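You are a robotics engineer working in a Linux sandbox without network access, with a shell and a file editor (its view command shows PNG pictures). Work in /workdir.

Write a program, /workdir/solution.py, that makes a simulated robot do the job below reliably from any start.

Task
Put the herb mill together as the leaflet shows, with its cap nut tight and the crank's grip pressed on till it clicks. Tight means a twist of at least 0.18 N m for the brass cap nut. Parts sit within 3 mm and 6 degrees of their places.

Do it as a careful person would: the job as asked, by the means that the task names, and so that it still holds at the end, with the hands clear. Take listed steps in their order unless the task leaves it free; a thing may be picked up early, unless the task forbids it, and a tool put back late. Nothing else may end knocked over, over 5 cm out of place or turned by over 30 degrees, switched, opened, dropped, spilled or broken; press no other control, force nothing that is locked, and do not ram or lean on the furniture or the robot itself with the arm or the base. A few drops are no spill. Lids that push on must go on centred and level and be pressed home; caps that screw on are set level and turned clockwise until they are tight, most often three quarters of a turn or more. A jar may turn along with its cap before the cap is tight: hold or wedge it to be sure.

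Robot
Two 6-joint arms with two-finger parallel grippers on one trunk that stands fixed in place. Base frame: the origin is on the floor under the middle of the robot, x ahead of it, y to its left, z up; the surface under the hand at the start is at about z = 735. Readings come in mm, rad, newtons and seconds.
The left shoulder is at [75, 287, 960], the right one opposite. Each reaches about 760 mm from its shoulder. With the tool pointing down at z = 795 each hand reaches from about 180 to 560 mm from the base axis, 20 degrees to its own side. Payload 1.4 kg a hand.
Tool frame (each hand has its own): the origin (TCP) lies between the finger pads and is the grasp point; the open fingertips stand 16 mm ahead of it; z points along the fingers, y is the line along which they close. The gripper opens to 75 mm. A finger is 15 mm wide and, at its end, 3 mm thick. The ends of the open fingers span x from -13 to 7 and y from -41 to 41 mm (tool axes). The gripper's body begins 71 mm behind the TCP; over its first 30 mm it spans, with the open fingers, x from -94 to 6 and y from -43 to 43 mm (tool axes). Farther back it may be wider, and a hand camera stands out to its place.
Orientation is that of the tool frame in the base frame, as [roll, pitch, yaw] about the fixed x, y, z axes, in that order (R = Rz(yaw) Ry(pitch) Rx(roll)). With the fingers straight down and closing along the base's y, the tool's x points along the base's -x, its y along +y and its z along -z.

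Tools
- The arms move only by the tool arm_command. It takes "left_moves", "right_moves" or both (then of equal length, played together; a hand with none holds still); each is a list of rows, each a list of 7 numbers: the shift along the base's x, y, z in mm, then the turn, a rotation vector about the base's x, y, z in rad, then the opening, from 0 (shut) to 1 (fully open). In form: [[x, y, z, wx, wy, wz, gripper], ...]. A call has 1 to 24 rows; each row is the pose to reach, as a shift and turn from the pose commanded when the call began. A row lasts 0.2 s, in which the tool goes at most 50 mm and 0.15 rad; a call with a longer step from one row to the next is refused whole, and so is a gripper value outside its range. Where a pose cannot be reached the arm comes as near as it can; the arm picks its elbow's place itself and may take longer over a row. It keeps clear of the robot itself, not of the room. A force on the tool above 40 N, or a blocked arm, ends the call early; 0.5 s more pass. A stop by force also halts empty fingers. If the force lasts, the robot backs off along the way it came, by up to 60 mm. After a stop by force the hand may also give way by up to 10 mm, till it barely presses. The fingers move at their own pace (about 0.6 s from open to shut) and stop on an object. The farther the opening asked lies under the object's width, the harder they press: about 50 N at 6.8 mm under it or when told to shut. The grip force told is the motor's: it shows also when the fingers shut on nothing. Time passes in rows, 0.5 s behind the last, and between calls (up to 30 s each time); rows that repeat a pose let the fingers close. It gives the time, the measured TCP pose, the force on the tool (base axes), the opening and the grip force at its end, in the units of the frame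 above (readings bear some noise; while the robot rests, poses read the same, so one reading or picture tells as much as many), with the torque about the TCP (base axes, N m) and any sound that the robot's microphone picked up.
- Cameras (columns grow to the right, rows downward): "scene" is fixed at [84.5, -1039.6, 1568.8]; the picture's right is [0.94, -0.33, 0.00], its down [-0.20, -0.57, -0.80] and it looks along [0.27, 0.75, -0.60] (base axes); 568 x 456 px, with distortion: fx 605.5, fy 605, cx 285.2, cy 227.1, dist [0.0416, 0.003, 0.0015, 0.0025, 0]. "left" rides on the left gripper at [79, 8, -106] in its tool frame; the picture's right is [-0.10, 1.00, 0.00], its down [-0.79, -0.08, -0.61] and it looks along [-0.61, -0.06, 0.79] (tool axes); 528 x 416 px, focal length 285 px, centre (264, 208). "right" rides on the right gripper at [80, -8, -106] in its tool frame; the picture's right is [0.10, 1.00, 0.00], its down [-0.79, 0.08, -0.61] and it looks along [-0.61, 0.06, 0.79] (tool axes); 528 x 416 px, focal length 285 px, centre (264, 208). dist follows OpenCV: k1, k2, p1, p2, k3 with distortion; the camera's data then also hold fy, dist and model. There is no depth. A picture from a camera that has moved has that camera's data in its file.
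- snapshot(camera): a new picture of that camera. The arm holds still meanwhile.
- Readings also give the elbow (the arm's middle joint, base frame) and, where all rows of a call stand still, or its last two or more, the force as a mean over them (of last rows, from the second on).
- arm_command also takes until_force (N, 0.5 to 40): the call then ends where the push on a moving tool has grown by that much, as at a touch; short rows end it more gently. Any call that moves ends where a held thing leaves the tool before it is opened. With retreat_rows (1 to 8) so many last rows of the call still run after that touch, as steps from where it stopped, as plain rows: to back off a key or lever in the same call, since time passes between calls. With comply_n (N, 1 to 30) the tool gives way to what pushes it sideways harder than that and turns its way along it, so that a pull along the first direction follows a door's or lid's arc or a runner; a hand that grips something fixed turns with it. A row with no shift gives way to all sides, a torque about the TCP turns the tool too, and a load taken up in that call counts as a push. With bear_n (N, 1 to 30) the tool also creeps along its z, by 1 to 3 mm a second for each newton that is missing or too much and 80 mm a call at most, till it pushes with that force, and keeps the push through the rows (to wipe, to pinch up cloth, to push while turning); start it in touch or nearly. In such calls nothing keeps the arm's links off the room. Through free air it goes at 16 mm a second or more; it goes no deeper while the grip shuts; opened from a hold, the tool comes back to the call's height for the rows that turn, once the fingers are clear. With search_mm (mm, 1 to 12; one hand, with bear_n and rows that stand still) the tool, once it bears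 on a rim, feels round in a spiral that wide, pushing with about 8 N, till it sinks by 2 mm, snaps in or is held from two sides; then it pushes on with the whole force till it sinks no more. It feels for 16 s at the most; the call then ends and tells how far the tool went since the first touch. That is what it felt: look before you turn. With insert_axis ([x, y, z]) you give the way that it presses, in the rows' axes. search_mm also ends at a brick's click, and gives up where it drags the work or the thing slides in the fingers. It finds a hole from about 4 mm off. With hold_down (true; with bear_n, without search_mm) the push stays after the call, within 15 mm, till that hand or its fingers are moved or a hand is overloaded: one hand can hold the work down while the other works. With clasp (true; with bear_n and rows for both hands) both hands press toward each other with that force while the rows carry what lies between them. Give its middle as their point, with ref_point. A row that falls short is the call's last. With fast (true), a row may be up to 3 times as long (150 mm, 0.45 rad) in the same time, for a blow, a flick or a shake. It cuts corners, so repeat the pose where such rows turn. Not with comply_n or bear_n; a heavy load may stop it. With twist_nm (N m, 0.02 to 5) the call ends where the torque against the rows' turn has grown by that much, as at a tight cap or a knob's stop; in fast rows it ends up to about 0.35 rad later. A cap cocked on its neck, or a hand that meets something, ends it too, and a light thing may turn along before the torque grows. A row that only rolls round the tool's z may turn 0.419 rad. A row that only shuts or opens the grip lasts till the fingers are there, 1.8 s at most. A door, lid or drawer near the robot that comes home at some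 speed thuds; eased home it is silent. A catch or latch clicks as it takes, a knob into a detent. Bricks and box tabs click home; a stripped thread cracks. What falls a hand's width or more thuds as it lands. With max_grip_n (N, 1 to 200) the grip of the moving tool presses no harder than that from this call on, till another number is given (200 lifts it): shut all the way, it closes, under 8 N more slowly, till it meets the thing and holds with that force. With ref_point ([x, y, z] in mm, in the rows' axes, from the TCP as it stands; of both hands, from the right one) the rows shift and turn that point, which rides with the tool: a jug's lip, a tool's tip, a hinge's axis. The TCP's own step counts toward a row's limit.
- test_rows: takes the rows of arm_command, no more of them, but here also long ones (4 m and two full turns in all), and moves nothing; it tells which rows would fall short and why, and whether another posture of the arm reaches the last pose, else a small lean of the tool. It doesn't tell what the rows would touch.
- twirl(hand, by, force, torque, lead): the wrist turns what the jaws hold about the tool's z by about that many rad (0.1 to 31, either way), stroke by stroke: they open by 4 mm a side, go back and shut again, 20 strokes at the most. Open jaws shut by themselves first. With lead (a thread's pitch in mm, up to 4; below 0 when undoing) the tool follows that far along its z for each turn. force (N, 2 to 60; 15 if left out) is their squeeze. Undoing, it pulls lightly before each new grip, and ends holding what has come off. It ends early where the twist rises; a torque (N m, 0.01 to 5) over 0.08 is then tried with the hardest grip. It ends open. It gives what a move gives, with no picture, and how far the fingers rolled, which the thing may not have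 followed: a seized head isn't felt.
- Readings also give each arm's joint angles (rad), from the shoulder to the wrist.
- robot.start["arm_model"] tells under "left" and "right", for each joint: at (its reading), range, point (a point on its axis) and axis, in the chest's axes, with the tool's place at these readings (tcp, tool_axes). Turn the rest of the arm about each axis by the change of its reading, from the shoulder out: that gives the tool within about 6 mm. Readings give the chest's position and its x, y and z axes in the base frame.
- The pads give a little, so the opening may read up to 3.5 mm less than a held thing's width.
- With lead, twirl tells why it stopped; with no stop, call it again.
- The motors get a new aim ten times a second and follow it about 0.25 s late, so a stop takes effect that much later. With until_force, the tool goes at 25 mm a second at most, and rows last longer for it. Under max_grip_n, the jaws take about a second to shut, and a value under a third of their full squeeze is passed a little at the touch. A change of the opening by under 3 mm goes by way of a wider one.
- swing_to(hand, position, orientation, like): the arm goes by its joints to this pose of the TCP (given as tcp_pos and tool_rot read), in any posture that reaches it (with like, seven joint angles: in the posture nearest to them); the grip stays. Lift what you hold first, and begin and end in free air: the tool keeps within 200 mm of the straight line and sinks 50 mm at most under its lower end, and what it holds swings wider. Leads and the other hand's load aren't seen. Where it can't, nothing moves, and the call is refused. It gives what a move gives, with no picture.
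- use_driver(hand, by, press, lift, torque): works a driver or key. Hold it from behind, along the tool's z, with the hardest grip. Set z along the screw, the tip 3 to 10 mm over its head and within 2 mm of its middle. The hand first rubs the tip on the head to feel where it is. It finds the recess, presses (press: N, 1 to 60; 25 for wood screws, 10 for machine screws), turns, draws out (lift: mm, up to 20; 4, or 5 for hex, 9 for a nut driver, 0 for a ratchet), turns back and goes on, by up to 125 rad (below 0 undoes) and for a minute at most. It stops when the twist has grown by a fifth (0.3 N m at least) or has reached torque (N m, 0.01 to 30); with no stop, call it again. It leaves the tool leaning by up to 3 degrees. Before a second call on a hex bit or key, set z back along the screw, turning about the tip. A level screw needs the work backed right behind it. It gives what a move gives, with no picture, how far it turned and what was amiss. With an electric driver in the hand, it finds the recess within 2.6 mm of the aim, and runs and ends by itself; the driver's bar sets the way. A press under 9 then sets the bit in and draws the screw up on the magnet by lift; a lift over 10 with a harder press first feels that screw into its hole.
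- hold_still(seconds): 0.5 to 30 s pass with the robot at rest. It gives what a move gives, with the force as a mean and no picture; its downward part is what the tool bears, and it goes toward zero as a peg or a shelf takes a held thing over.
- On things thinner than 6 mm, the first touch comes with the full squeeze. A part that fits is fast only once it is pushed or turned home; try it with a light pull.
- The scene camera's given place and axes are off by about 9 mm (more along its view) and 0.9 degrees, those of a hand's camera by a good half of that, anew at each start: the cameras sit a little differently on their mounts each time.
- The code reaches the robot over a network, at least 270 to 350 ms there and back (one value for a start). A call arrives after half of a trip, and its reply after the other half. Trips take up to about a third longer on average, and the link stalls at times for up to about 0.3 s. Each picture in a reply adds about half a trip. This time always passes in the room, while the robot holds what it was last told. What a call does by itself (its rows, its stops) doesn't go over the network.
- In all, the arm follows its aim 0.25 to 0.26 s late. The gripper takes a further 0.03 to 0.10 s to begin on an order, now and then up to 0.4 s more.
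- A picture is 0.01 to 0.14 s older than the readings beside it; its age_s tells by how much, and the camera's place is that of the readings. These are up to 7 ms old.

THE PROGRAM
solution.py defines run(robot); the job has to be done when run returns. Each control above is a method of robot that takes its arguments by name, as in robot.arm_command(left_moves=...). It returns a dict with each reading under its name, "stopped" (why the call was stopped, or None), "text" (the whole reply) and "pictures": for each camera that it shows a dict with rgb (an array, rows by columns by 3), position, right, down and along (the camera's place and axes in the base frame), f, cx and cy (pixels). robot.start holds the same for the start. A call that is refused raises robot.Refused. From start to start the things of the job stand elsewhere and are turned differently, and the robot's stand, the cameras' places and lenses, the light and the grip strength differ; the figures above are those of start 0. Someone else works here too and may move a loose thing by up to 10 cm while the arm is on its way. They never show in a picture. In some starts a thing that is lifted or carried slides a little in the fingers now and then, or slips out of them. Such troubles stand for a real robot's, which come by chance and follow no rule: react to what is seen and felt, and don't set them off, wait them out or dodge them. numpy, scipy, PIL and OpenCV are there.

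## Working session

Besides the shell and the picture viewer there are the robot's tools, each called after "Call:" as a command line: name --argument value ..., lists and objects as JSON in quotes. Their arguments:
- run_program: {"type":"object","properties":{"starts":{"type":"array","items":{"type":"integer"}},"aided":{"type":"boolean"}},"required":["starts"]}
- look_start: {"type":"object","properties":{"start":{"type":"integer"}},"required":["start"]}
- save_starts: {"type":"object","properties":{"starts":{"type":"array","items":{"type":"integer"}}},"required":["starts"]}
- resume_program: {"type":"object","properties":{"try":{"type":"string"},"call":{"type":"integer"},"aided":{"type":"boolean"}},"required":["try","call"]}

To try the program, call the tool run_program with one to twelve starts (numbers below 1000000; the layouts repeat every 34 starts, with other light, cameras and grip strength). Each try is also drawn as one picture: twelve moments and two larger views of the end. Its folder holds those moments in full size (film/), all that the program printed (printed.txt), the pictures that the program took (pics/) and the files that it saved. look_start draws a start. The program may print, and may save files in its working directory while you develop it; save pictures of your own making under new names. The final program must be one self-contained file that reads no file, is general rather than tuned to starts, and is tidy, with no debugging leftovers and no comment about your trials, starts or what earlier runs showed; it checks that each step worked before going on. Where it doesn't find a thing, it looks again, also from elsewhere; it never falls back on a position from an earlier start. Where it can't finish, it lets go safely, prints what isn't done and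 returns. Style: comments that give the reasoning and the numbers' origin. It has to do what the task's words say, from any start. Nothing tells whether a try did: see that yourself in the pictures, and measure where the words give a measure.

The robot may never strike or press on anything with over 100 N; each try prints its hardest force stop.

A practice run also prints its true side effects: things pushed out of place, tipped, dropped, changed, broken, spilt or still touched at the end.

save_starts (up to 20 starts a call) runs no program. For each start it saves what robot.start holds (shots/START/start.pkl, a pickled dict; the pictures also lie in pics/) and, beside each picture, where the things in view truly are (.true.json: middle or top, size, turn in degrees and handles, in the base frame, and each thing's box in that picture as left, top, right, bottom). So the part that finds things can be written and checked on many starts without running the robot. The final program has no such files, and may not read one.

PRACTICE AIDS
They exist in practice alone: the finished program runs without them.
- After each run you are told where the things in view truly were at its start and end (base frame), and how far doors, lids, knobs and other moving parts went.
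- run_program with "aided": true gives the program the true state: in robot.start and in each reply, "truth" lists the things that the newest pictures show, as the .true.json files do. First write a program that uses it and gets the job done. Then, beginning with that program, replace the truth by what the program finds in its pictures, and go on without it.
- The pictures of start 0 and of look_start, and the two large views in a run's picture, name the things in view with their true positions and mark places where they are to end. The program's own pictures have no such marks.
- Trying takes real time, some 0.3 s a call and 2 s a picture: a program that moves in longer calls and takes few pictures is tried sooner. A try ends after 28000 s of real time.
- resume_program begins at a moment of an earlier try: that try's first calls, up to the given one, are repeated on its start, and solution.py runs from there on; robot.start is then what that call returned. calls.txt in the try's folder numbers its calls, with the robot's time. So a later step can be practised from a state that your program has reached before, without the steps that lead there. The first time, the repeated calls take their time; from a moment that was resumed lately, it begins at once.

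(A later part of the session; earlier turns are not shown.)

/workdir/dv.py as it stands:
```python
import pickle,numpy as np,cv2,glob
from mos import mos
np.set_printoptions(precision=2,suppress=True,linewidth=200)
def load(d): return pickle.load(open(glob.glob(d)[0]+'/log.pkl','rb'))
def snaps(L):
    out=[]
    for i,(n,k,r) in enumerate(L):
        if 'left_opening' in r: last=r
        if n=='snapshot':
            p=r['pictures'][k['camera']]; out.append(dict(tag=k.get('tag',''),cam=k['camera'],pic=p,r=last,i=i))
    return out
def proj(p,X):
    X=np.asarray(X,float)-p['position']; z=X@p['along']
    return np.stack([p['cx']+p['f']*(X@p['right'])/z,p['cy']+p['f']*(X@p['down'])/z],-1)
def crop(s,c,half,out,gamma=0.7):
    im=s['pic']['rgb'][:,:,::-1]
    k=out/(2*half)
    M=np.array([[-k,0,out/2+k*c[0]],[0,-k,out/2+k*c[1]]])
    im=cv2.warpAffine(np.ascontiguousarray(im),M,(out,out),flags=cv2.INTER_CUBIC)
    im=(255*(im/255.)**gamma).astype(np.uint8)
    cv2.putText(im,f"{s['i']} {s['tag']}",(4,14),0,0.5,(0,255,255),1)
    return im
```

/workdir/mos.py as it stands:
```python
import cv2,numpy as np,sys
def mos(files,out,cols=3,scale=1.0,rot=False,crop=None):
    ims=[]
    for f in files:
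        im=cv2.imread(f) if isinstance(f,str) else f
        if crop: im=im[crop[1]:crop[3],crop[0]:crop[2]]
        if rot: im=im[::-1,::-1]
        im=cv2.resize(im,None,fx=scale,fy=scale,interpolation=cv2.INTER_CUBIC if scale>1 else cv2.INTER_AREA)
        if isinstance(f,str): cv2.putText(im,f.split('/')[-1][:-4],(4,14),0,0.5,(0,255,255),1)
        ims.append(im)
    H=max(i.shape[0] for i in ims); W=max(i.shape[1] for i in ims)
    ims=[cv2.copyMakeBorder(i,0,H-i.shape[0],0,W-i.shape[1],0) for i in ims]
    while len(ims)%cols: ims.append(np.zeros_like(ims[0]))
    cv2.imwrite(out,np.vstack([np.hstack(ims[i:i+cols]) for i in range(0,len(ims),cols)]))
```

```bash
cd /workdir; export OPENBLAS_NUM_THREADS=1; cat > src/a_geom.py <<'E'
import itertools
from types import SimpleNamespace

import cv2
import numpy as np
from scipy.spatial import ConvexHull
from scipy.spatial.transform import Rotation

# ---------------------------------------------------------------------------
# Poses: 4x4 matrices in mm, singly or in stacks. Angles are in degrees, except for
# joint angles and rotation vectors.
# ---------------------------------------------------------------------------

UP = np.array([0.0, 0.0, 1.0])


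def rodrigues(vector):
    return Rotation.from_rotvec(np.array(vector, float)).as_matrix()


def rotvec(matrix):
    return Rotation.from_matrix(matrix).as_rotvec()


def pose(place=(0, 0, 0), turn=np.eye(3)):
    out = np.zeros(np.broadcast_shapes(np.shape(place)[:-1], np.shape(turn)[:-2]) + (4, 4))
    out[..., :3, :3], out[..., :3, 3], out[..., 3, 3] = turn, place, 1
    return out


def turned(axis, angle):
    """A turn about the x, y or z axis (0, 1, 2) as a pose."""
    angle = np.radians(angle)
    out = pose(np.zeros(np.shape(angle) + (3,)))
    i, j = (axis + 1) % 3, (axis + 2) % 3
    out[..., i, i] = out[..., j, j] = np.cos(angle)
    out[..., j, i], out[..., i, j] = np.sin(angle), -np.sin(angle)
    return out


def at(x=0.0, y=0.0, z=0.0, yaw=0.0):
    return pose(np.stack(np.broadcast_arrays(x, y, z), -1)) @ turned(2, yaw)


def inv(T):
    back = np.swapaxes(T[..., :3, :3], -1, -2)
    return pose(-(back @ T[..., :3, 3:])[..., 0], back)


def apply(T, points):
    """Points (n x 3, or one) carried by a pose, or n points by each pose of a stack."""
    moved = np.asarray(points, float) @ np.swapaxes(T[..., :3, :3], -1, -2)
    return moved + (T[..., None, :3, 3] if np.ndim(points) > 1 else T[..., :3, 3])


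def shifted(T, by):
    return pose(T[..., :3, 3] + by, T[..., :3, :3])


def nudged(T, step):
    """T shifted by step[:3] and turned about its own origin by step[3:] (outer axes)."""
    return pose(T[..., :3, 3] + step[..., :3], rodrigues(step[..., 3:]) @ T[..., :3, :3])


def gap(to, start):
    """The step that nudges `start` onto `to`."""
    turn = to[..., :3, :3] @ np.swapaxes(start[..., :3, :3], -1, -2)
    return np.concatenate([to[..., :3, 3] - start[..., :3, 3], rotvec(turn)], -1)


def norm(vector):
    return np.linalg.norm(vector, axis=-1)


def unit(vector):
    return np.asarray(vector, float) / np.maximum(norm(vector), 1e-9)[..., None]


def wrap(angle, period=360.0):
    return (angle + period / 2) % period - period / 2


def heading(vector):
    return np.degrees(np.arctan2(vector[..., 1], vector[..., 0]))


def yaw_of(T):
    return np.degrees(np.arctan2(T[..., 1, 0] - T[..., 0, 1], T[..., 0, 0] + T[..., 1, 1]))


def tilt_of(T):
    return np.degrees(np.arccos(np.clip(T[..., 2, 2], -1, 1)))


def swing_between(a, b):
    """The least rotation that takes direction a to direction b."""
    axis = np.cross(a, b)
    return rodrigues(unit(axis) * np.arctan2(norm(axis), np.dot(a, b)))


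E
cat > src/c_arm.py <<'E'
# ---------------------------------------------------------------------------
# The arms. Lengths and ranges are those of the arm model, with both arms' angles
# counted the same way round and the fifth from its middle.
# ---------------------------------------------------------------------------

BASES = {"left": np.array([60.0, 300.0, 0.0]), "right": np.array([60.0, -300.0, 0.0])}
SHOULDER, UPPER_ARM, FOREARM, WRIST = (20.0, 960.0), 264.0, (-60.0, 245.0), 74.0
WRIST_TO_TCP = np.array([44.0, 0.0, 166.25])
JOINT_LOW = np.array([-2.58, -1.536, 0.035, -1.536, -1.536, -2.059])
JOINT_HIGH = np.array([2.58, 2.059, 3.054, 1.536, 1.536, 2.059])
DRAG = np.array([6, 17, 15, 9, 8, 9]) / 1000    # rad by which friction makes a joint trail its aim


def links(base, joints):
    """The frames at the shoulder, the elbow, the forearm's end, the wrist and the TCP."""
    a = np.moveaxis(np.degrees(joints), -1, 0)
    shoulder = pose(base) @ turned(2, a[0]) @ at(SHOULDER[0], 0, SHOULDER[1]) @ turned(1, a[1])
    elbow = shoulder @ at(z=UPPER_ARM) @ turned(1, a[2])
    forearm = elbow @ at(FOREARM[0], 0, FOREARM[1]) @ turned(1, a[3])
    wrist = forearm @ at(z=WRIST) @ turned(0, a[4]) @ turned(2, a[5])
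    return shoulder, elbow, forearm, wrist, wrist @ pose(WRIST_TO_TCP)


def forward(base, joints):
    return links(base, joints)[-1]


def inverse(base, T):
    """The joint angles for a tool pose, with the elbow up; NaN where it is out of reach."""
    wrist = apply(T, -WRIST_TO_TCP) - base
    swivel = np.arctan2(wrist[..., 1], wrist[..., 0])
    M = turned(2, -np.degrees(swivel)) @ T
    pitch = np.arctan2(M[..., 0, 2], M[..., 2, 2])
    out = norm(wrist[..., :2]) - SHOULDER[0] - WRIST * np.sin(pitch)
    up = wrist[..., 2] - SHOULDER[1] - WRIST * np.cos(pitch)
    length = np.hypot(*FOREARM)
    cos = (out ** 2 + up ** 2 - UPPER_ARM ** 2 - length ** 2) / (2 * UPPER_ARM * length)
    bend = np.arccos(np.where(np.abs(cos) <= 1, cos, np.nan))
    shoulder = np.arctan2(out, up) - np.arctan2(length * np.sin(bend), UPPER_ARM + length * np.cos(bend))
    elbow = bend - np.arctan2(*FOREARM)
    return np.stack([swivel, shoulder, elbow, wrap(pitch - shoulder - elbow, 2 * np.pi),
                     np.arcsin(np.clip(-M[..., 1, 2], -1, 1)), np.arctan2(M[..., 1, 0], M[..., 1, 1])], -1)


def levers(motor):
    """How far the hand stands out from each joint that bears its weight, per 400 mm."""
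    upper, fore, hand = np.moveaxis(np.cumsum(motor[..., 1:4], -1), -1, 0)
    third = (WRIST + 50 * np.cos(motor[..., 4])) * np.sin(hand)
    second = third + FOREARM[0] * np.cos(fore) + FOREARM[1] * np.sin(fore)
    return np.stack([0 * hand, second + UPPER_ARM * np.sin(upper), second, third, 0 * hand, 0 * hand], -1) / 400


def true_joints(motor, errors):
    """errors: each joint's offset from its motor's reading, then its sag under load."""
    return motor + errors[..., :6] + errors[..., 6:12] * levers(motor)


class Trouble(Exception):
    """A step did not work out."""


class Arm:
    """One arm. It is steered in true poses and joint angles; `errors` and `mount`, which the
    cameras measure, link these to what the motors read."""

    def __init__(self, robot, hand):
        self.robot, self.hand, self.base = robot, hand, BASES[hand]
        self.errors = np.zeros(12)
        self.drag = np.array([-DRAG, DRAG])     # per joint, when it runs backward and forward
        self.grip = 1.0
        self.read(robot.start)
        self.aim = self.motor.copy()
        picture = robot.start["pictures"][hand]
        axes = np.c_[picture["right"], picture["down"], picture["along"]]
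        self.mount = inv(self.tool) @ pose(picture["position"], Rotation.from_matrix(axes).as_matrix())

    def read(self, reply):
        self.reply = reply
        turn = Rotation.from_euler("xyz", reply[self.hand + "_tool_rot"]).as_matrix()
        self.motor = inverse(self.base, pose(reply[self.hand + "_tcp_pos"], turn))
        self.opening = reply[self.hand + "_opening"]
        self.force = np.array(reply[self.hand + "_force"])
        return reply

    @property
    def joints(self):
        return true_joints(self.motor, self.errors)

    @property
    def tool(self):
        return forward(self.base, self.joints)

    def motor_for(self, joints):
        motor = joints
        for _ in range(3):
            motor = motor + joints - true_joints(motor, self.errors)
        return motor

    def slack(self, joints):
        """How far, in rad, the nearest joint is from its end, or the elbow from straight."""
        motor = self.motor_for(joints)
        low = np.maximum(JOINT_LOW, [-9, -9, 0.55, -9, -1.3, -9])
        high = np.minimum(JOINT_HIGH, [9, 9, 9, 9, 1.3, 9])
        return np.nan_to_num(np.minimum(motor - low, high - motor).min(-1), nan=-1)

    def send(self, aims, **options):
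        """Plays motor aims, one a row. A call that is stopped ends the play."""
        for first in range(0, len(aims), 20):
            part = np.clip(aims[first:first + 20], JOINT_LOW, JOINT_HIGH)
            rows = gap(forward(self.base, part), forward(self.base, self.aim))
            rows = np.c_[rows, np.full(len(rows), self.grip)].tolist()
            self.read(self.robot.arm_command(**{self.hand + "_moves": rows}, **options))
            self.aim = part[-1]
            if self.reply["stopped"]:
                self.aim = self.motor.copy()
                break
        return self.reply

    def follow(self, path, pace=30.0, free=True, **options):
        """Runs through true joint angles at up to `pace` mm a row, easing in and out. The aim
        leads each joint by its drag, which is measured anew after each move in free air."""
        knots = np.vstack([self.motor, self.motor_for(np.atleast_2d(path))])
        fine = np.vstack([np.linspace(a, b, 8, endpoint=False) for a, b in zip(knots, knots[1:])] + [knots[-1]])
        tools = forward(self.base, fine)
        steps = gap(tools[1:], tools[:-1])
        length = np.r_[0, np.cumsum(np.maximum(norm(steps[:, :3]), 330 * norm(steps[:, 3:])) + 1e-6)]
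        count = int(length[-1] / pace) + 4
        speeds = np.minimum(np.minimum(np.arange(1, count + 1) / 2, np.arange(count, 0, -1) ** 2 / 12), 1)
        marks = np.cumsum(speeds) / speeds.sum() * length[-1]
        motors = np.stack([np.interp(marks, length, column) for column in fine.T], -1)
        aims, lead, pivot, way = [], self.aim - self.motor, self.motor.copy(), np.zeros(6)
        for motor in motors:
            moving = np.abs(motor - pivot) > 0.001
            way = np.where(moving, np.sign(motor - pivot), way)
            pivot = np.where(moving, motor, pivot)
            wanted = np.where(way == 0, lead, self.drag[(way > 0) * 1, np.arange(6)])
            lead = lead + np.clip(wanted - lead, -0.015, 0.015)
            aims.append(motor + lead)
        aims.append(motors[-1] + wanted)
        start = self.motor
        self.send(np.array(aims), **options)
        if free and not self.reply["stopped"]:
            ran = (way != 0) & ((np.abs(self.motor - start) > 0.003) | (len(knots) > 2))
            self.drag[(way[ran] > 0) * 1, np.nonzero(ran)[0]] = (self.aim - self.motor)[ran]
        return self.reply

    def line(self, target, pace=15.0, **options):
        """Takes the tool straight to a pose."""
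        tool = self.tool
        path = inverse(self.base, nudged(tool, np.linspace(0, 1, 7)[1:, None] * gap(target, tool)))
        if np.isnan(path).any():
            raise Trouble("a pose is out of reach")
        return self.follow(path, pace, **options)

    def settle(self, target, onward=-UP, within=0.5):
        """Brings the tool to a pose precisely. Friction repeats itself when a joint comes from
        the same side, so each try takes a short run-up, in the direction of the move that is
        to follow; joints that this move leaves at rest take a run-up of their own."""
        joints = inverse(self.base, target)
        run_up = joints - inverse(self.base, shifted(target, -8 * np.asarray(onward)))
        if np.isnan(run_up).any():
            raise Trouble("a pose is out of reach")
        run_up = np.where(run_up < -0.002, -1, 1) * np.maximum(np.abs(run_up), 0.008)
        for _ in range(5):
            self.follow([joints - run_up, joints], 4.0)
            miss = gap(target, self.tool)
            if norm(np.cross(miss[:3], onward)) < within and norm(miss[:3]) < 3 * within and norm(miss[3:]) < 0.008:
                break
        return miss

    def set_grip(self, opening, **options):
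        self.grip = float(np.clip(opening / 75, 0, 1))
        return self.send(np.array([self.aim] * 2), **options)

    def resync(self):
        """Rows count from the last command, which is unknown at first and after a stop.
        A swing to where the tool is makes it known."""
        T = forward(self.base, self.motor)
        self.aim = self.motor.copy()
        self.read(self.robot.swing_to(hand=self.hand, position=T[:3, 3].tolist(),
                                      orientation=Rotation.from_matrix(T[:3, :3]).as_euler("xyz").tolist(),
                                      like=list(self.reply[self.hand + "_joint angles"])))


def tool_at(place, yaw=0.0, pitch=0.0, roll=0.0):
    """A tool pose: fingers down, the camera looking along `yaw`, then leaning by `pitch` so
    that the fingers point that way too, and by `roll` to the side."""
    return pose(place) @ turned(2, yaw) @ turned(0, roll) @ turned(1, 180 - np.asarray(pitch))


E
cat > dev_head.py <<'E'
import pickle, time, traceback
np.set_printoptions(precision=2, suppress=True, linewidth=200)
class Tap:
    def __init__(s, robot):
        s.r = robot; s.start = robot.start; s.Refused = robot.Refused; s.log = [('start', {}, robot.start)]
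    def __getattr__(s, name):
        def call(**k):
            try: r = getattr(s.r, name)(**k)
            except s.Refused as e:
                s.log.append((name, k, {'refused': str(e)})); print('REFUSED', len(s.log) - 1, name, e); raise
            s.log.append((name, k, r))
            odd = [f'{a}: {b}' for a, b in r.items() if a not in KNOWN and not a.startswith(('left_', 'right_', 'chest'))]
            if name != 'test_rows' and (r.get('stopped') or odd): print('  !!', len(s.log) - 1, name, r.get('stopped'), odd)
            return r
        return call
    def save(s):
        for n, k, r in s.log[1:]:
            for p in r.get('pictures', {}).values():
                if isinstance(p.get('rgb'), np.ndarray): p['png'] = cv2.imencode('.png', p['rgb'])[1]; p['rgb'] = None
        pickle.dump(s.log, open('log.pkl', 'wb'))
KNOWN = {'t', 'text', 'stopped', 'pictures', 'truth'}
E
cat > e1.py <<'E'
def run(robot):
    robot=Tap(robot); A={h:Arm(robot,h) for h in BASES}; rng=np.random.default_rng(0)
    for h,a in A.items():
        s=np.sign(a.base[1]); a.resync(); a.follow(inverse(a.base,tool_at([200,s*480,1000],s*50)))
    for h,a in A.items():
        s=np.sign(a.base[1])
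        for c,yaw,pitch in (([350,0,900],-s*40,0),([600,s*200,880],-s*10,30),([230,s*300,960],0,0)):
            for k in range(3):
                T=tool_at(c+rng.uniform(-20,20,3),yaw+rng.uniform(-30,30),pitch)
                a.follow(inverse(a.base,shifted(T,[0,0,30]))); e0=gap(a.tool,shifted(T,[0,0,30]))[:3]; n=len(robot.log); out=[]
                f=a.follow
                def spy(*x,**y):
                    r=f(*x,**y); out.append(gap(a.tool,T)[:3].round(1).tolist()); return r
                a.follow=spy; a.settle(T); del a.follow
                d=[]
                for z in (8,16,30):
                    a.line(shifted(T,[0,0,-z]),4); d.append(gap(a.tool,shifted(T,[0,0,-z]))[:3].round(1).tolist())
                print(h,'big',e0.round(1),'settle',out,'down',d)
            print((a.drag*1000).round(0).tolist())
        a.follow(inverse(a.base,tool_at([280,s*300,1000])))
        for yaw,pitch in ((0,0),(90,0),(-90,0),(0,-20)):
          for y in (0,150,300,450):
            txt=[]
            for z in (760,800):
              for x in range(290,140,-15):
                T=tool_at([x,s*y,z],yaw,pitch); m=inverse(a.base,T)
                if a.slack(m)<0: txt.append(f'{x} ik'); break
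                r=robot.test_rows(**{h+'_moves':[np.r_[gap(shifted(T,[0,0,1000-z]),forward(a.base,a.aim)),1].tolist(),np.r_[gap(T,forward(a.base,a.aim)),1].tolist()]})
                bad=[v for k_,v in r.items() if 'short' in k_]
                if bad: txt.append(f'{x} {str(bad[0])[:90]}'); break
            if h=='left': print(yaw,pitch,y,txt)
          if h=='right': break
        a.follow(inverse(a.base,tool_at([200,s*480,1000],s*50)))
    robot.save()
E
cat src/a_geom.py src/c_arm.py dev_head.py e1.py > solution.py
python3 - <<'E'
exec(open('src/a_geom.py').read()); exec(open('src/c_arm.py').read())
from dv import load
np.set_printoptions(precision=2,suppress=True)
L=load('runs/006_start14')
for h,s in (('left',-1),('right',1)):
    E=[];Q=[]
    for n,k,r in L:
        if h+'_opening' in r:
            q=np.array(r[h+'_joint angles'])[[0,1,3,4,5,6]]; a=np.array([s*q[0],q[1],q[2],q[3],s*(q[4]-np.pi/2),s*q[5]])
            T=pose(r[h+'_tcp_pos'],Rotation.from_euler('xyz',r[h+'_tool_rot']).as_matrix())
            E.append(gap(T,forward(BASES[h],a))*[1,1,1,1e3,1e3,1e3]); Q.append(inverse(BASES[h],T)-a)
    print(np.mean(E,0),np.std(E,0),np.mean(Q,0)*1e3,np.std(Q,0)*1e3)
E
```

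```text
[-0.01 -0.01 -0.02 -0.28  0.02  0.02] [0.25 0.24 0.22 0.94 1.07 0.92] [ 0.11  0.07  0.17 -0.15  0.22  0.07] [0.73 1.39 2.27 1.56 0.85 0.96]
[ 0.04  0.02 -0.1   0.14 -0.14  0.07] [0.24 0.24 0.22 0.9  1.03 1.04] [ 0.02  0.05  0.33 -0.49 -0.13 -0.03] [0.83 0.94 1.31 1.15 0.86 0.81]
```

Call:
run_program --starts '[26]'

```text
start 26: the program ran to its end; ended at 469 s after 351 calls; force stops 0; side effects: none; picture: runs/009_start26/film.png
truly, at the start (base frame, mm): mill body middle [315.0, -78.0, 786.0], turned -178.0 degrees; brass screen middle [240.0, 76.0, 751.0], turned 2.0 degrees; ring burr middle [406.0, 193.0, 759.0], turned 113.0 degrees; cone burr middle [190.0, -25.0, 799.0], turned 0.0 degrees; red hopper middle [268.0, 325.0, 768.0], turned -72.0 degrees; hopper lid middle [484.0, 43.0, 754.0], turned -60.0 degrees; white spacer middle [316.0, 174.0, 751.0], turned 115.0 degrees; crank middle [200.0, -353.0, 761.0], turned -69.0 degrees; catch box middle [324.0, -449.0, 763.0], turned -169.0 degrees; brass cap nut middle [281.0, -329.0, 754.0], turned -28.0 degrees; crank grip middle [419.0, -167.0, 762.0], turned -145.0 degrees; mill work board middle [313.0, -87.0, 745.0], turned -91.0 degrees; mill leaflet middle [711.0, -67.0, 868.0], turned -95.0 degrees
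truly, at the end (base frame, mm): mill body middle [315.0, -78.0, 786.0], turned -178.0 degrees; brass screen middle [240.0, 76.0, 751.0], turned 2.0 degrees; ring burr middle [406.0, 193.0, 759.0], turned 113.0 degrees; cone burr middle [190.0, -25.0, 799.0], turned 0.0 degrees; red hopper middle [268.0, 325.0, 768.0], turned -72.0 degrees; hopper lid middle [484.0, 43.0, 754.0], turned -60.0 degrees; white spacer middle [316.0, 174.0, 751.0], turned 115.0 degrees; crank middle [200.0, -353.0, 761.0], turned -69.0 degrees; catch box middle [324.0, -449.0, 763.0], turned -169.0 degrees; brass cap nut middle [281.0, -329.0, 754.0], turned -28.0 degrees; crank grip middle [419.0, -167.0, 762.0], turned -145.0 degrees
truly, parts that move: door lever turns from 0 (shut) to 40 (open) degrees: -0 at the start, -0 to -0 on the way, -0 at the end
 z of: [2.618, -1.745]", 'hardest press of base, trunk or arm so far: 35 N', 'stops so far: 2']
  !! 274 arm_command None ["right joints allow a turn about the tool's z of: [2.618, -1.745]", 'hardest press of base, trunk or arm so far: 35 N', 'stops so far: 2']
  !! 275 arm_command None ["right joints allow a turn about the tool's z of: [2.618, -1.745]", 'hardest press of base, trunk or arm so far: 35 N', 'stops so far: 2']
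  !! 276 arm_command None ["right joints allow a turn about the tool's z of: [2.618, -1.745]", 'hardest press of base, trunk or arm so far: 35 N', 'stops so far: 2']
right big [-2.3  0.  -2. ] settle [[0.7, 0.0, -0.1], [0.3, 0.3, 0.4]] down [[-1.4, -0.3, -0.4], [1.1, 0.0, 1.0], [-1.3, 0.4, -0.6]]
  !! 277 arm_command None ["right joints allow a turn about the tool's z of: [2.793, -1.745]", 'hardest press of base, trunk or arm so far: 35 N', 'stops so far: 2']
  !! 278 arm_command None ["right joints allow a turn about the tool's z of: [2.793, -1.745]", 'hardest press of base, trunk or arm so far: 35 N', 'stops so far: 2']
  !! 279 arm_command None ["right joints allow a turn about the tool's z of: [2.793, -1.745]", 'hardest press of base, trunk or arm so far: 35 N', 'stops so far: 2']
  !! 280 arm_command None ["right joints allow a turn about the tool's z of: [2.793, -1.745]", 'hardest press of base, trunk or arm so far: 35 N', 'stops so far: 2']
  !! 281 arm_command None ["right joints allow a turn about the tool's z of: [2.793, -1.745]", 'hardest press of base, trunk or arm so far: 35 N', 'stops so far: 2']
  !! 282 arm_command None ["right joints allow a turn about the tool's z of: [2.793, -1.745]", 'hardest press of base, trunk or arm so far: 35 N', 'stops so far: 2']
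  !! 283 arm_command None ["right joints allow a turn about the tool's z of: [2.793, -1.745]", 'hardest press of base, trunk or arm so far: 35 N', 'stops so far: 2']
right big [ 0.2 -0.7  0.4] settle [[-0.0, -0.5, -0.3], [0.4, -0.0, 1.2], [-0.2, 0.3, -0.3]] down [[1.2, -0.5, 0.3], [-0.5, -0.1, -0.3], [-0.4, -0.2, -1.3]]
[[-3.0, -12.0, -13.0, 0.0, -5.0, -4.0], [6.0, 5.0, 4.0, 9.0, 4.0, 3.0]]
  !! 284 arm_command None ["right joints allow a turn about the tool's z of: [2.094, -2.094]", 'hardest press of base, trunk or arm so far: 35 N', 'stops so far: 2']
  !! 351 arm_command None ["right joints allow a turn about the tool's z of: [2.269, -2.094]", 'the left forearm leant on something, up to 4 N: ', 'hardest press of base, trunk or arm so far: 35 N', 'stops so far: 2']
```

```bash
cd /workdir; grep -v "arm_command None" runs/009_start26/printed.txt | cut -c1-420; grep "arm_command None" runs/009_start26/printed.txt | grep -v "z of: \[[-0-9., ]*\]\"\(, 'hardest press of base, trunk or arm so far: [0-9]* N', 'stops so far: [0-9]*'\)\?\]$" | cut -c1-330 | head -20
```

```text
  !! 2 arm_command stopped in row 16 (left hand): the arm was blocked; the commanded pose is now the measured one ["left joints allow a turn about the tool's z of: [2.094, -2.094]", 'the left forearm leant on something, up to 12 N: ', 'stops so far: 1', 'stopped in row 16 (left hand): the arm was blocked; the commanded pose is now the measured one']
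  !! 3 swing_to None ['stops so far: 1']
left big [ 0.7 -1.1 -0. ] settle [[-5.6, 10.5, -9.2], [0.7, 0.0, -0.4], [-1.0, 0.5, 0.1], [0.1, -0.5, -0.7], [0.2, -0.4, 0.9]] down [[-0.5, 0.0, -0.4], [0.4, -0.2, 0.7], [-0.1, -0.1, 0.5]]
left big [ 1.6 -5.1  7.1] settle [[-0.0, 0.6, 1.6], [0.9, 0.2, -0.4], [0.2, 0.2, -0.8]] down [[-0.0, -0.5, 1.0], [0.6, 0.9, -1.9], [-1.3, -0.0, -1.2]]
left big [ 1.7 -0.2  1.8] settle [[-0.3, 0.8, -1.3], [0.9, -0.6, 1.1], [-0.0, -0.0, 2.3], [-0.3, -0.0, -1.5], [-0.2, -0.4, -0.1]] down [[-0.6, 0.2, 0.3], [0.2, -0.2, 0.9], [0.1, -0.2, -1.8]]
[[-4.0, -1.0, -31.0, 3.0, 4.0, 3.0], [2.0, 24.0, -9.0, 20.0, 6.0, 5.0]]
left big [2.6 0.9 1. ] settle [[-4.8, 0.7, -7.3], [0.7, -0.2, 1.4], [0.4, -0.3, 2.4], [-0.9, 0.5, -2.8], [0.5, -0.4, 2.0]] down [[-0.1, 0.6, -1.4], [0.0, -0.8, 0.7], [-0.4, -0.6, 0.3]]
left big [ 2.4 -0.2 -1.2] settle [[1.0, -0.1, 0.6], [-0.0, -1.0, 1.3], [-0.1, 0.0, -0.4]] down [[-1.0, -0.1, 0.0], [0.3, 0.4, -1.4], [1.1, 0.2, 2.1]]
left big [-2.8  0.9 -6.3] settle [[0.6, 0.8, 0.1], [0.2, 0.5, -1.4], [-1.0, -1.2, -1.2], [0.2, 0.9, 0.2], [-0.1, 0.0, 1.0]] down [[-0.6, 0.2, 1.8], [0.7, -0.2, -0.8], [-0.8, -0.1, -1.1]]
[[-3.0, -17.0, -33.0, -8.0, 5.0, 0.0], [1.0, 15.0, -1.0, 15.0, 9.0, 4.0]]
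left big [-1.1  2.1  3.9] settle [[-0.5, -0.7, -1.6], [-0.4, -0.1, 0.0]] down [[0.3, 0.6, 0.0], [0.9, 0.2, -0.5], [-1.1, -0.2, -0.1]]
left big [4.6 1.6 2.5] settle [[0.7, -0.6, -0.6], [-0.8, 0.3, 1.2], [1.3, 0.2, -0.5], [-0.5, -0.9, -0.6], [0.1, 0.2, 0.3]] down [[0.2, -0.6, -0.4], [-0.8, -0.5, -0.1], [-0.0, 0.2, 0.6]]
left big [-0.2 -1.2  0.5] settle [[-0.1, 0.0, -1.1]] down [[0.4, -0.4, 1.2], [0.4, 0.1, -0.3], [-0.3, 0.1, 1.1]]
[[-3.0, -0.0, -19.0, -7.0, 2.0, -1.0], [-1.0, 15.0, 4.0, 12.0, 8.0, 2.0]]
0 0 0 ["170 row 2 (row 2: the arm would meet the robot's body; short by 117.0 mm and 0.0 rad; no clear", "170 row 2 (row 2: the arm would meet the robot's body; short by 78.0 mm and 0.0 rad; no clear "]
0 0 150 ["170 row 2 (row 2: the arm would meet the robot's body; short by 115.0 mm and 0.0 rad; no clear", "170 row 2 (row 2: the arm would meet the robot's body; short by 72.0 mm and 0.0 rad; no clear "]
0 0 300 ["215 row 2 (row 2: the arm would meet the robot's body; short by 142.0 mm and 0.0 rad; another ", "215 row 2 (row 2: the arm would meet the robot's body; short by 102.0 mm and 0.0 rad; no clear"]
0 0 450 ["170 row 2 (row 2: the arm would meet the robot's body; short by 114.0 mm and 0.0 rad; no clear", "170 row 2 (row 2: the arm would meet the robot's body; short by 69.0 mm and 0.0 rad; no clear "]
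90 0 0 ['290 ik', '290 ik']
90 0 150 ['245 ik', '245 ik']
90 0 300 ["215 row 2 (row 2: the arm would meet the robot's body; short by 77.0 mm and 0.0 rad; no clear ", "215 row 2 (row 2: the arm would meet the robot's body; short by 37.0 mm and 0.0 rad; no clear "]
90 0 450 []
-90 0 0 ['290 row 1 (row 1: joint 4 at its end (1 is at the shoulder); short by 8.0 mm and 0.035 rad; an', '290 row 1 (row 1: joint 4 at its end (1 is at the shoulder); short by 8.0 mm and 0.035 rad; an']
-90 0 150 ["230 row 2 (row 2: the arm would meet the robot's body; short by 41.0 mm and 0.0 rad; another p", "230 row 2 (row 2: the arm would meet the robot's body; short by 4.0 mm and 0.0 rad; another po"]
-90 0 300 ["230 row 2 (row 2: the arm would meet the robot's body; short by 42.0 mm and 0.0 rad; another p", "230 row 2 (row 2: the arm would meet the robot's body; short by 4.0 mm and 0.0 rad; another po"]
-90 0 450 ['245 ik', '245 ik']
0 -20 0 ['290 row 1, 2 (row 1: joint 4 at its end (1 is at the shoulder); short by 157.0 mm and 0.192 ra', '290 row 1, 2 (row 1: joint 4 at its end (1 is at the shoulder); short by 157.0 mm and 0.192 ra']
0 -20 150 ['290 row 1 (row 1: joint 4 at its end (1 is at the shoulder); short by 74.0 mm and 0.175 rad; a', '290 row 1 (row 1: joint 4 at its end (1 is at the shoulder); short by 74.0 mm and 0.175 rad; a']
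0 -20 300 ['290 row 1 (row 1: joint 4 at its end (1 is at the shoulder); short by 4.0 mm and 0.175 rad; an', '290 row 1 (row 1: joint 4 at its end (1 is at the shoulder); short by 4.0 mm and 0.175 rad; an']
0 -20 450 ['290 row 1 (row 1: joint 4 at its end (1 is at the shoulder); short by 74.0 mm and 0.175 rad; a', '290 row 1 (row 1: joint 4 at its end (1 is at the shoulder); short by 74.0 mm and 0.175 rad; a']
  !! 217 arm_command stopped in row 14 (left hand): the arm was blocked (forearm on something outside); the commanded pose is now the measured one ["left joints allow a turn about the tool's z of: [2.094, -2.269]", 'the left forearm leant on something, up to 35 N: ', 'hardest press of base, trunk or arm so far: 35 N', 'stops so far: 2', 'stopped in row 14 (left hand): the arm was blocked (forearm on something outside
right big [ 8.4 10.4 -3.4] settle [[0.2, 1.9, -3.7], [-0.5, -0.2, 1.1], [-0.4, -0.2, -3.2], [-0.3, -1.1, 1.5], [1.8, 0.4, 7.4]] down [[-0.7, 0.9, -3.4], [0.6, -1.8, -1.9], [0.2, 1.3, 1.4]]
right big [1.7 1.2 1.8] settle [[-1.2, -0.6, -6.4], [0.4, -0.2, 2.7], [0.1, -1.3, -0.5], [0.2, 0.4, -0.2]] down [[-0.1, 0.3, -0.1], [0.1, 0.6, 0.4], [-0.9, -0.4, -1.3]]
right big [-1.7  0.3 -4.1] settle [[-0.1, -0.1, 1.0]] down [[-0.6, 0.5, -0.3], [-0.1, -0.2, -0.2], [0.1, 0.7, 1.9]]
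[[-4.0, -24.0, -13.0, -7.0, -0.0, -10.0], [4.0, 14.0, 7.0, 12.0, 1.0, 1.0]]
right big [1.6 0.4 2.4] settle [[-0.4, -0.3, -1.0]] down [[0.2, -0.5, -1.8], [-0.5, -0.6, 1.2], [-0.1, 0.5, 1.0]]
right big [-0.3  2.1  0.9] settle [[-0.3, -0.7, -3.4], [-0.4, -0.3, -2.0], [1.3, 0.5, 6.4], [-0.6, 0.3, 0.4], [0.0, 0.3, -1.6]] down [[-0.9, 0.5, -1.6], [2.0, -2.3, 3.0], [-1.3, 0.6, -1.6]]
right big [-0.8 -1.6  1.6] settle [[0.3, 0.4, 0.2], [-0.4, -0.1, -1.5], [2.0, -0.6, 3.0], [-1.0, -0.7, -1.0], [-0.4, 0.5, 0.2]] down [[0.4, -2.1, -1.6], [-0.2, 0.9, 1.9], [0.7, 0.0, -0.3]]
[[1.0, -17.0, -9.0, -7.0, -4.0, -9.0], [5.0, 11.0, 11.0, 6.0, 9.0, 3.0]]
right big [-0.8 -0.8 -0.3] settle [[2.5, -0.0, 0.4], [-0.1, -0.7, -0.5], [0.3, 0.3, -0.3]] down [[0.8, 0.2, 0.2], [-1.3, 0.2, -0.3], [0.4, 0.1, -0.1]]
right big [-2.3  0.  -2. ] settle [[0.7, 0.0, -0.1], [0.3, 0.3, 0.4]] down [[-1.4, -0.3, -0.4], [1.1, 0.0, 1.0], [-1.3, 0.4, -0.6]]
right big [ 0.2 -0.7  0.4] settle [[-0.0, -0.5, -0.3], [0.4, -0.0, 1.2], [-0.2, 0.3, -0.3]] down [[1.2, -0.5, 0.3], [-0.5, -0.1, -0.3], [-0.4, -0.2, -1.3]]
[[-3.0, -12.0, -13.0, 0.0, -5.0, -4.0], [6.0, 5.0, 4.0, 9.0, 4.0, 3.0]]
  !! 4 arm_command None ["right joints allow a turn about the tool's z of: [2.269, -2.094]", 'stops so far: 1']
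  !! 5 arm_command None ["left joints allow a turn about the tool's z of: [1.745, -2.443]", 'stops so far: 1']
  !! 6 arm_command None ["left joints allow a turn about the tool's z of: [1.745, -2.443]", 'stops so far: 1']
  !! 7 arm_command None ["left joints allow a turn about the tool's z of: [1.745, -2.443]", 'stops so far: 1']
  !! 8 arm_command None ["left joints allow a turn about the tool's z of: [1.745, -2.443]", 'stops so far: 1']
  !! 9 arm_command None ["left joints allow a turn about the tool's z of: [1.745, -2.443]", 'stops so far: 1']
  !! 10 arm_command None ["left joints allow a turn about the tool's z of: [1.745, -2.443]", 'stops so far: 1']
  !! 11 arm_command None ["left joints allow a turn about the tool's z of: [1.745, -2.443]", 'stops so far: 1']
  !! 12 arm_command None ["left joints allow a turn about the tool's z of: [1.745, -2.443]", 'stops so far: 1']
  !! 13 arm_command None ["left joints allow a turn about the tool's z of: [1.745, -2.443]", 'stops so far: 1']
  !! 14 arm_command None ["left joints allow a turn about the tool's z of: [1.745, -2.443]", 'stops so far: 1']
  !! 15 arm_command None ["left joints allow a turn about the tool's z of: [2.443, -1.745]", 'stops so far: 1']
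  !! 16 arm_command None ["left joints allow a turn about the tool's z of: [2.443, -1.745]", 'stops so far: 1']
  !! 17 arm_command None ["left joints allow a turn about the tool's z of: [2.443, -1.745]", 'stops so far: 1']
  !! 18 arm_command None ["left joints allow a turn about the tool's z of: [2.443, -1.745]", 'stops so far: 1']
  !! 19 arm_command None ["left joints allow a turn about the tool's z of: [2.443, -1.745]", 'stops so far: 1']
  !! 20 arm_command None ["left joints allow a turn about the tool's z of: [2.443, -1.745]", 'stops so far: 1']
  !! 21 arm_command None ["left joints allow a turn about the tool's z of: [2.443, -1.745]", 'stops so far: 1']
  !! 22 arm_command None ["left joints allow a turn about the tool's z of: [1.571, -2.443]", 'stops so far: 1']
  !! 23 arm_command None ["left joints allow a turn about the tool's z of: [1.571, -2.443]", 'stops so far: 1']
```

View /workdir/runs/009_start26/film.png

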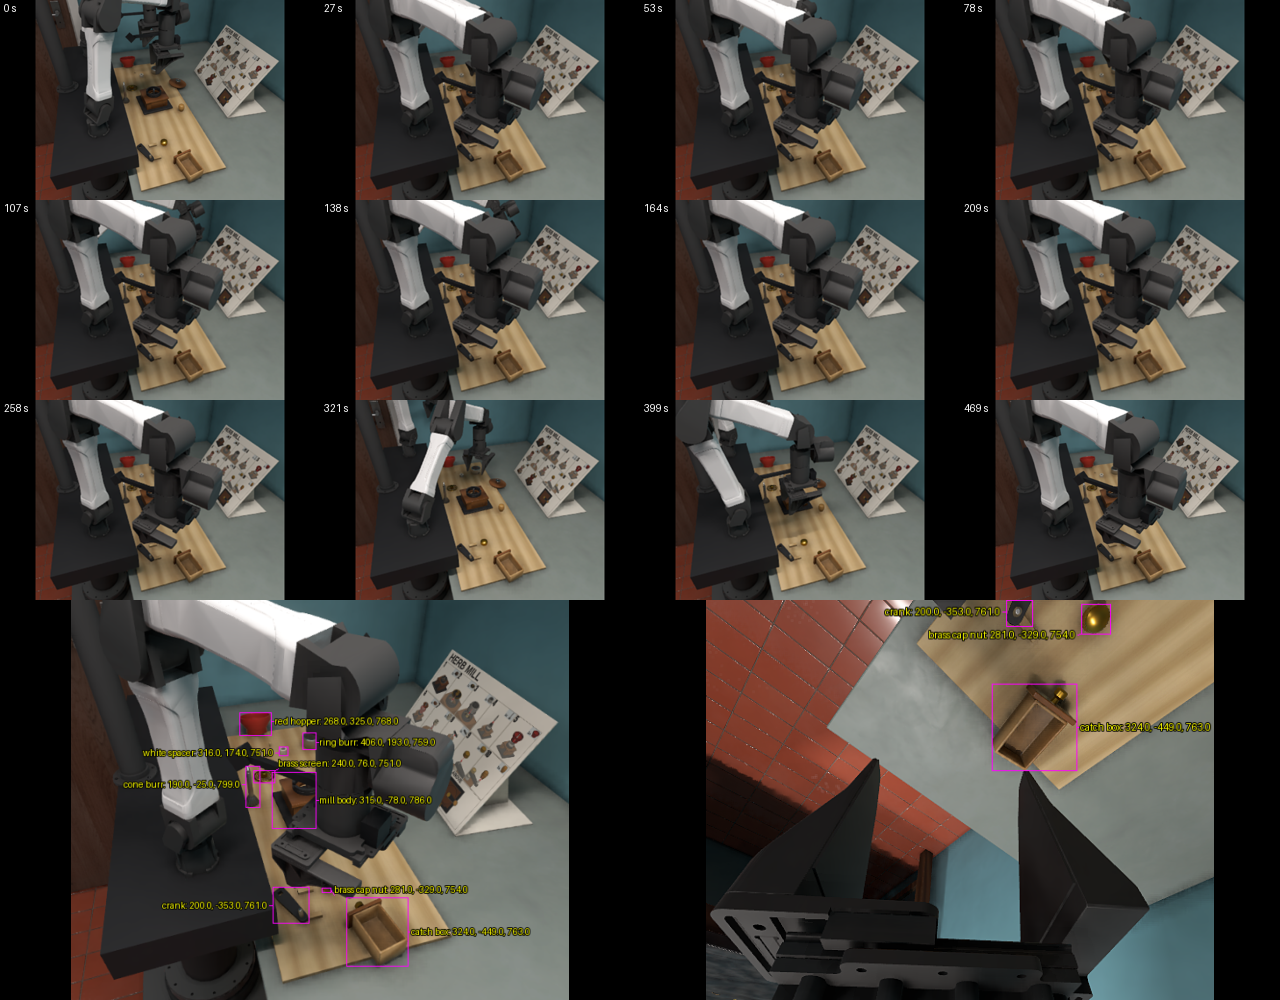

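```bash
cd /workdir; export OPENBLAS_NUM_THREADS=1; python3 - <<'E'
exec(open('src/a_geom.py').read()); exec(open('src/c_arm.py').read())
from dv import *
L=load('runs/009_start26')
for i in (2,217,351):
    r=L[i][2]; T=pose(r['left_tcp_pos'],Rotation.from_euler('xyz',r['left_tool_rot']).as_matrix()); m=inverse(BASES['left'],T)
    print(np.degrees(m),[F[:3,3] for F in links(BASES['left'],m)])
mos([f'shots/{s}/pics/000_scene.png' for s in (26,3,18,11,10,12,20,25,17,8,2,13)],'v/a.png',4,0.8)
E
```

```text
[39.42  1.46 98.36 80.67  1.48 -1.41] [array([ 75.45, 312.7 , 960.  ]), array([  80.63,  316.96, 1223.91]), array([ 275.02,  476.76, 1241.29]), array([ 274.54,  476.36, 1167.29]), array([ 242.9,  443.4, 1001.5])]
[40.8  -0.19 99.51 82.08  0.61  2.2 ] [array([ 75.14, 313.07, 960.  ]), array([  74.48,  312.5 , 1224.  ]), array([ 264.86,  476.82, 1243.51]), array([ 263.5 ,  475.63, 1169.54]), array([ 227.2,  444.2, 1004.4])]
[40.78 -0.22 99.52 82.21  0.55  2.08] [array([ 75.14, 313.06, 960.  ]), array([  74.36,  312.39, 1224.  ]), array([ 264.77,  476.66, 1243.61]), array([ 263.29,  475.38, 1169.64]), array([ 226.7,  443.8, 1004.6])]
```

View /workdir/v/a.png

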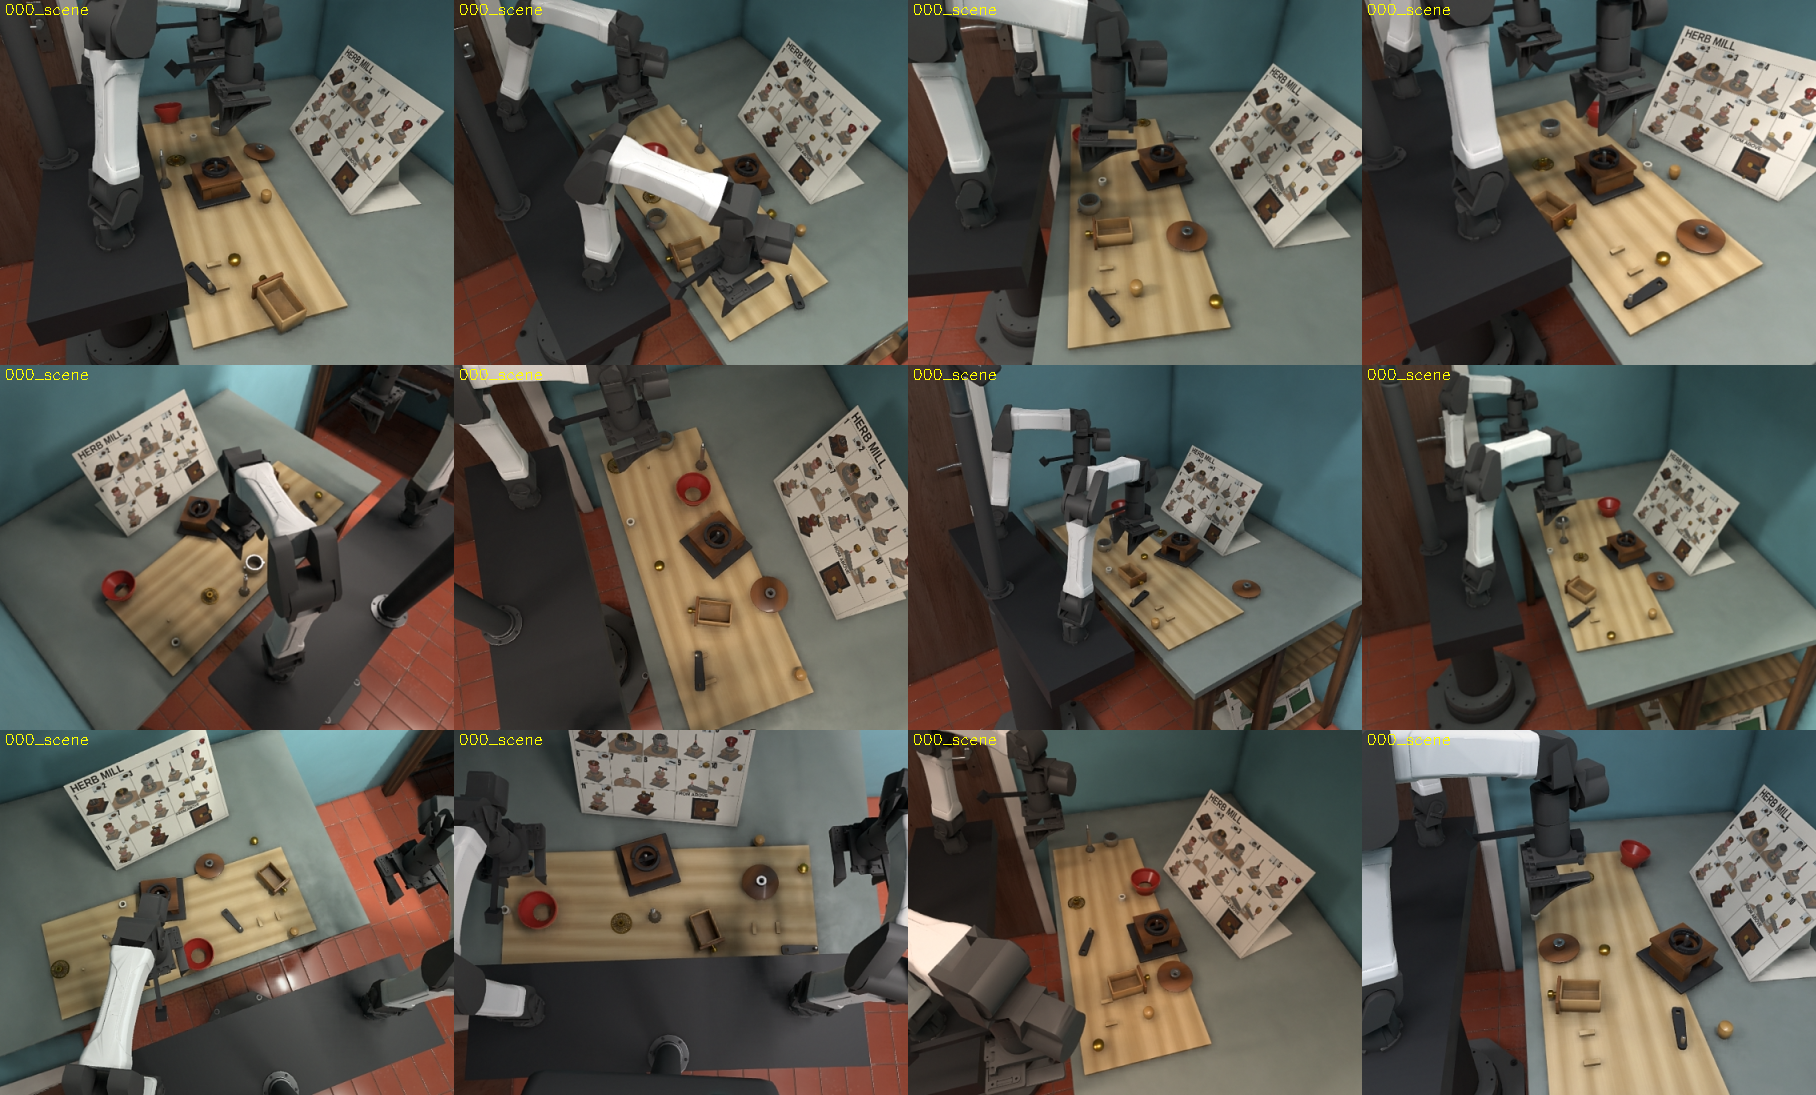

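```bash
cd /workdir; export OPENBLAS_NUM_THREADS=1; python3 - <<'E'
from dv import *
def tri(obs):
    A=0;b=0
    for s,(u,v) in obs:
        p=pickle.load(open(f'shots/{s}/start.pkl','rb'))['pictures']['scene']; u/=0.8; v/=0.8
        d=p['along']+p['right']*(u-p['cx'])/p['f']+p['down']*(v-p['cy'])/p['f']; d/=np.linalg.norm(d)
        P=np.eye(3)-np.outer(d,d); A=A+P; b=b+P@p['position']
    X=np.linalg.solve(A,b)
    return X,[ (proj(pickle.load(open(f'shots/{s}/start.pkl','rb'))['pictures']['scene'],X)*0.8-uv).round() for s,uv in obs]
print(tri([(26,(187,283)),(11,(209,260)),(20,(226,283)),(25,(163,262)),(18,(122,268)),(3,(216,303))]))
print(tri([(8,(3,236)),(10,(208,315)),(18,(152,75))]))
E
```

```text
(array([ 167.17, -428.86,  847.83]), [array([ 9., -3.]), array([-0., -2.]), array([-4.,  7.]), array([-2., -5.]), array([-2.,  1.]), array([4., 2.])])
(array([154.64, 463.27, 859.55]), [array([7., 4.]), array([-5.,  1.]), array([ 1., -2.])])
```

```bash
cd /workdir; export OPENBLAS_NUM_THREADS=1; python3 - <<'E'
s=open('dev_head.py').read()
s=s.replace("not a.startswith(('left_', 'right_', 'chest'))]","not a.startswith(('left_', 'right_', 'chest', 'stops so', 'hardest')) and 'joints allow' not in a]")
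open('dev_head.py','w').write(s)
E
cat > e2.py <<'E'
SURVEY=[(205,300,0,0),(380,320,0,8),(470,300,0,25),(410,100,-12,22),(300,90,-15,8),(200,120,-15,0)]
def run(robot):
    robot=Tap(robot); A={h:Arm(robot,h) for h in BASES}; rng=np.random.default_rng(0)
    T={t['name']:t for t in robot.start['truth']}
    def park(a): a.follow(inverse(a.base,tool_at([200,np.sign(a.base[1])*310,1000])),40)
    def snap(a,tag):
        r=robot.snapshot(camera=a.hand); robot.log[-1][1]['tag']=tag
        for t in r.get('truth',[]): T[t['name']]=t
    for a in A.values(): a.resync(); park(a)
    for h,a in A.items():
        s=np.sign(a.base[1])
        for x,y,yaw,pitch in SURVEY:
            a.follow(inverse(a.base,tool_at([x,s*y,1030],s*yaw,pitch)),40); snap(a,'survey')
        c=np.array(T['mill body']['centre']); az=heading(c-a.base)
        C=np.array([(az+y,p,d) for y in range(-75,76,15) for p in range(-10,46,5) for d in (230,280,330)])
        P=tool_at([0,0,0],C[:,0],C[:,1]); ray=unit([-np.sin(0.28),0,np.cos(0.28)])
        P=shifted(P,c-apply(P,a.mount[:3,3])-C[:,2:]*(P[:,:3,:3]@ray)); J=inverse(a.base,P)
        ok=(a.slack(J)>0.12)&(P[:,2,3]>900)&(P[:,0,3]<560)&(s*P[:,1,3]>-110)&(P[:,1,3]<350)&(apply(P,a.mount[:3,3])[:,2]>920)
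        J=J[ok]; got=[np.median(J,0)]; W=np.array([2,1,1,1,1.5,1])
        for k in range(5):
            if len(J): got.append(J[np.min([norm((J-g)*W) for g in got],0).argmax()])
        got=got[1:]
        while got:
            got.sort(key=lambda j:-norm(j-a.joints)); j=got.pop()
            mid=(j+a.joints)/2; Tm=forward(a.base,mid); up=inverse(a.base,shifted(Tm,[0,0,max(0,930-Tm[2,3])]))
            a.follow([mid if np.isnan(up).any() else up,j],40); snap(a,'cal')
        a.follow(inverse(a.base,tool_at([300,s*200,1020],0,10)),40); park(a)
    robot.save()
E
cat src/a_geom.py src/c_arm.py dev_head.py e2.py > solution.py; python3 - <<'E'
exec(open('src/a_geom.py').read()); exec(open('src/c_arm.py').read())
exec(open('e2.py').read())
for x,y,yaw,p in SURVEY+[(200,310,0,0),(300,200,0,10)]: print(np.degrees(inverse(BASES['left'],tool_at([x,y,1030],yaw,p))).round())
E
```

```text
[  0. -17. 107.  89.  -0.   0.]
[ 3. 14. 76. 82.  0.  3.]
[ 0. 18. 73. 64. -0.  0.]
[-31.  20.  69.  70.  -7. -17.]
[-40.  14.  77.  82.  -3. -24.]
[-46.  -1.  94.  87.  -0. -31.]
[  3. -18. 108.  90.   0.   3.]
[-21.  -1.  93.  78.  -4. -21.]
```

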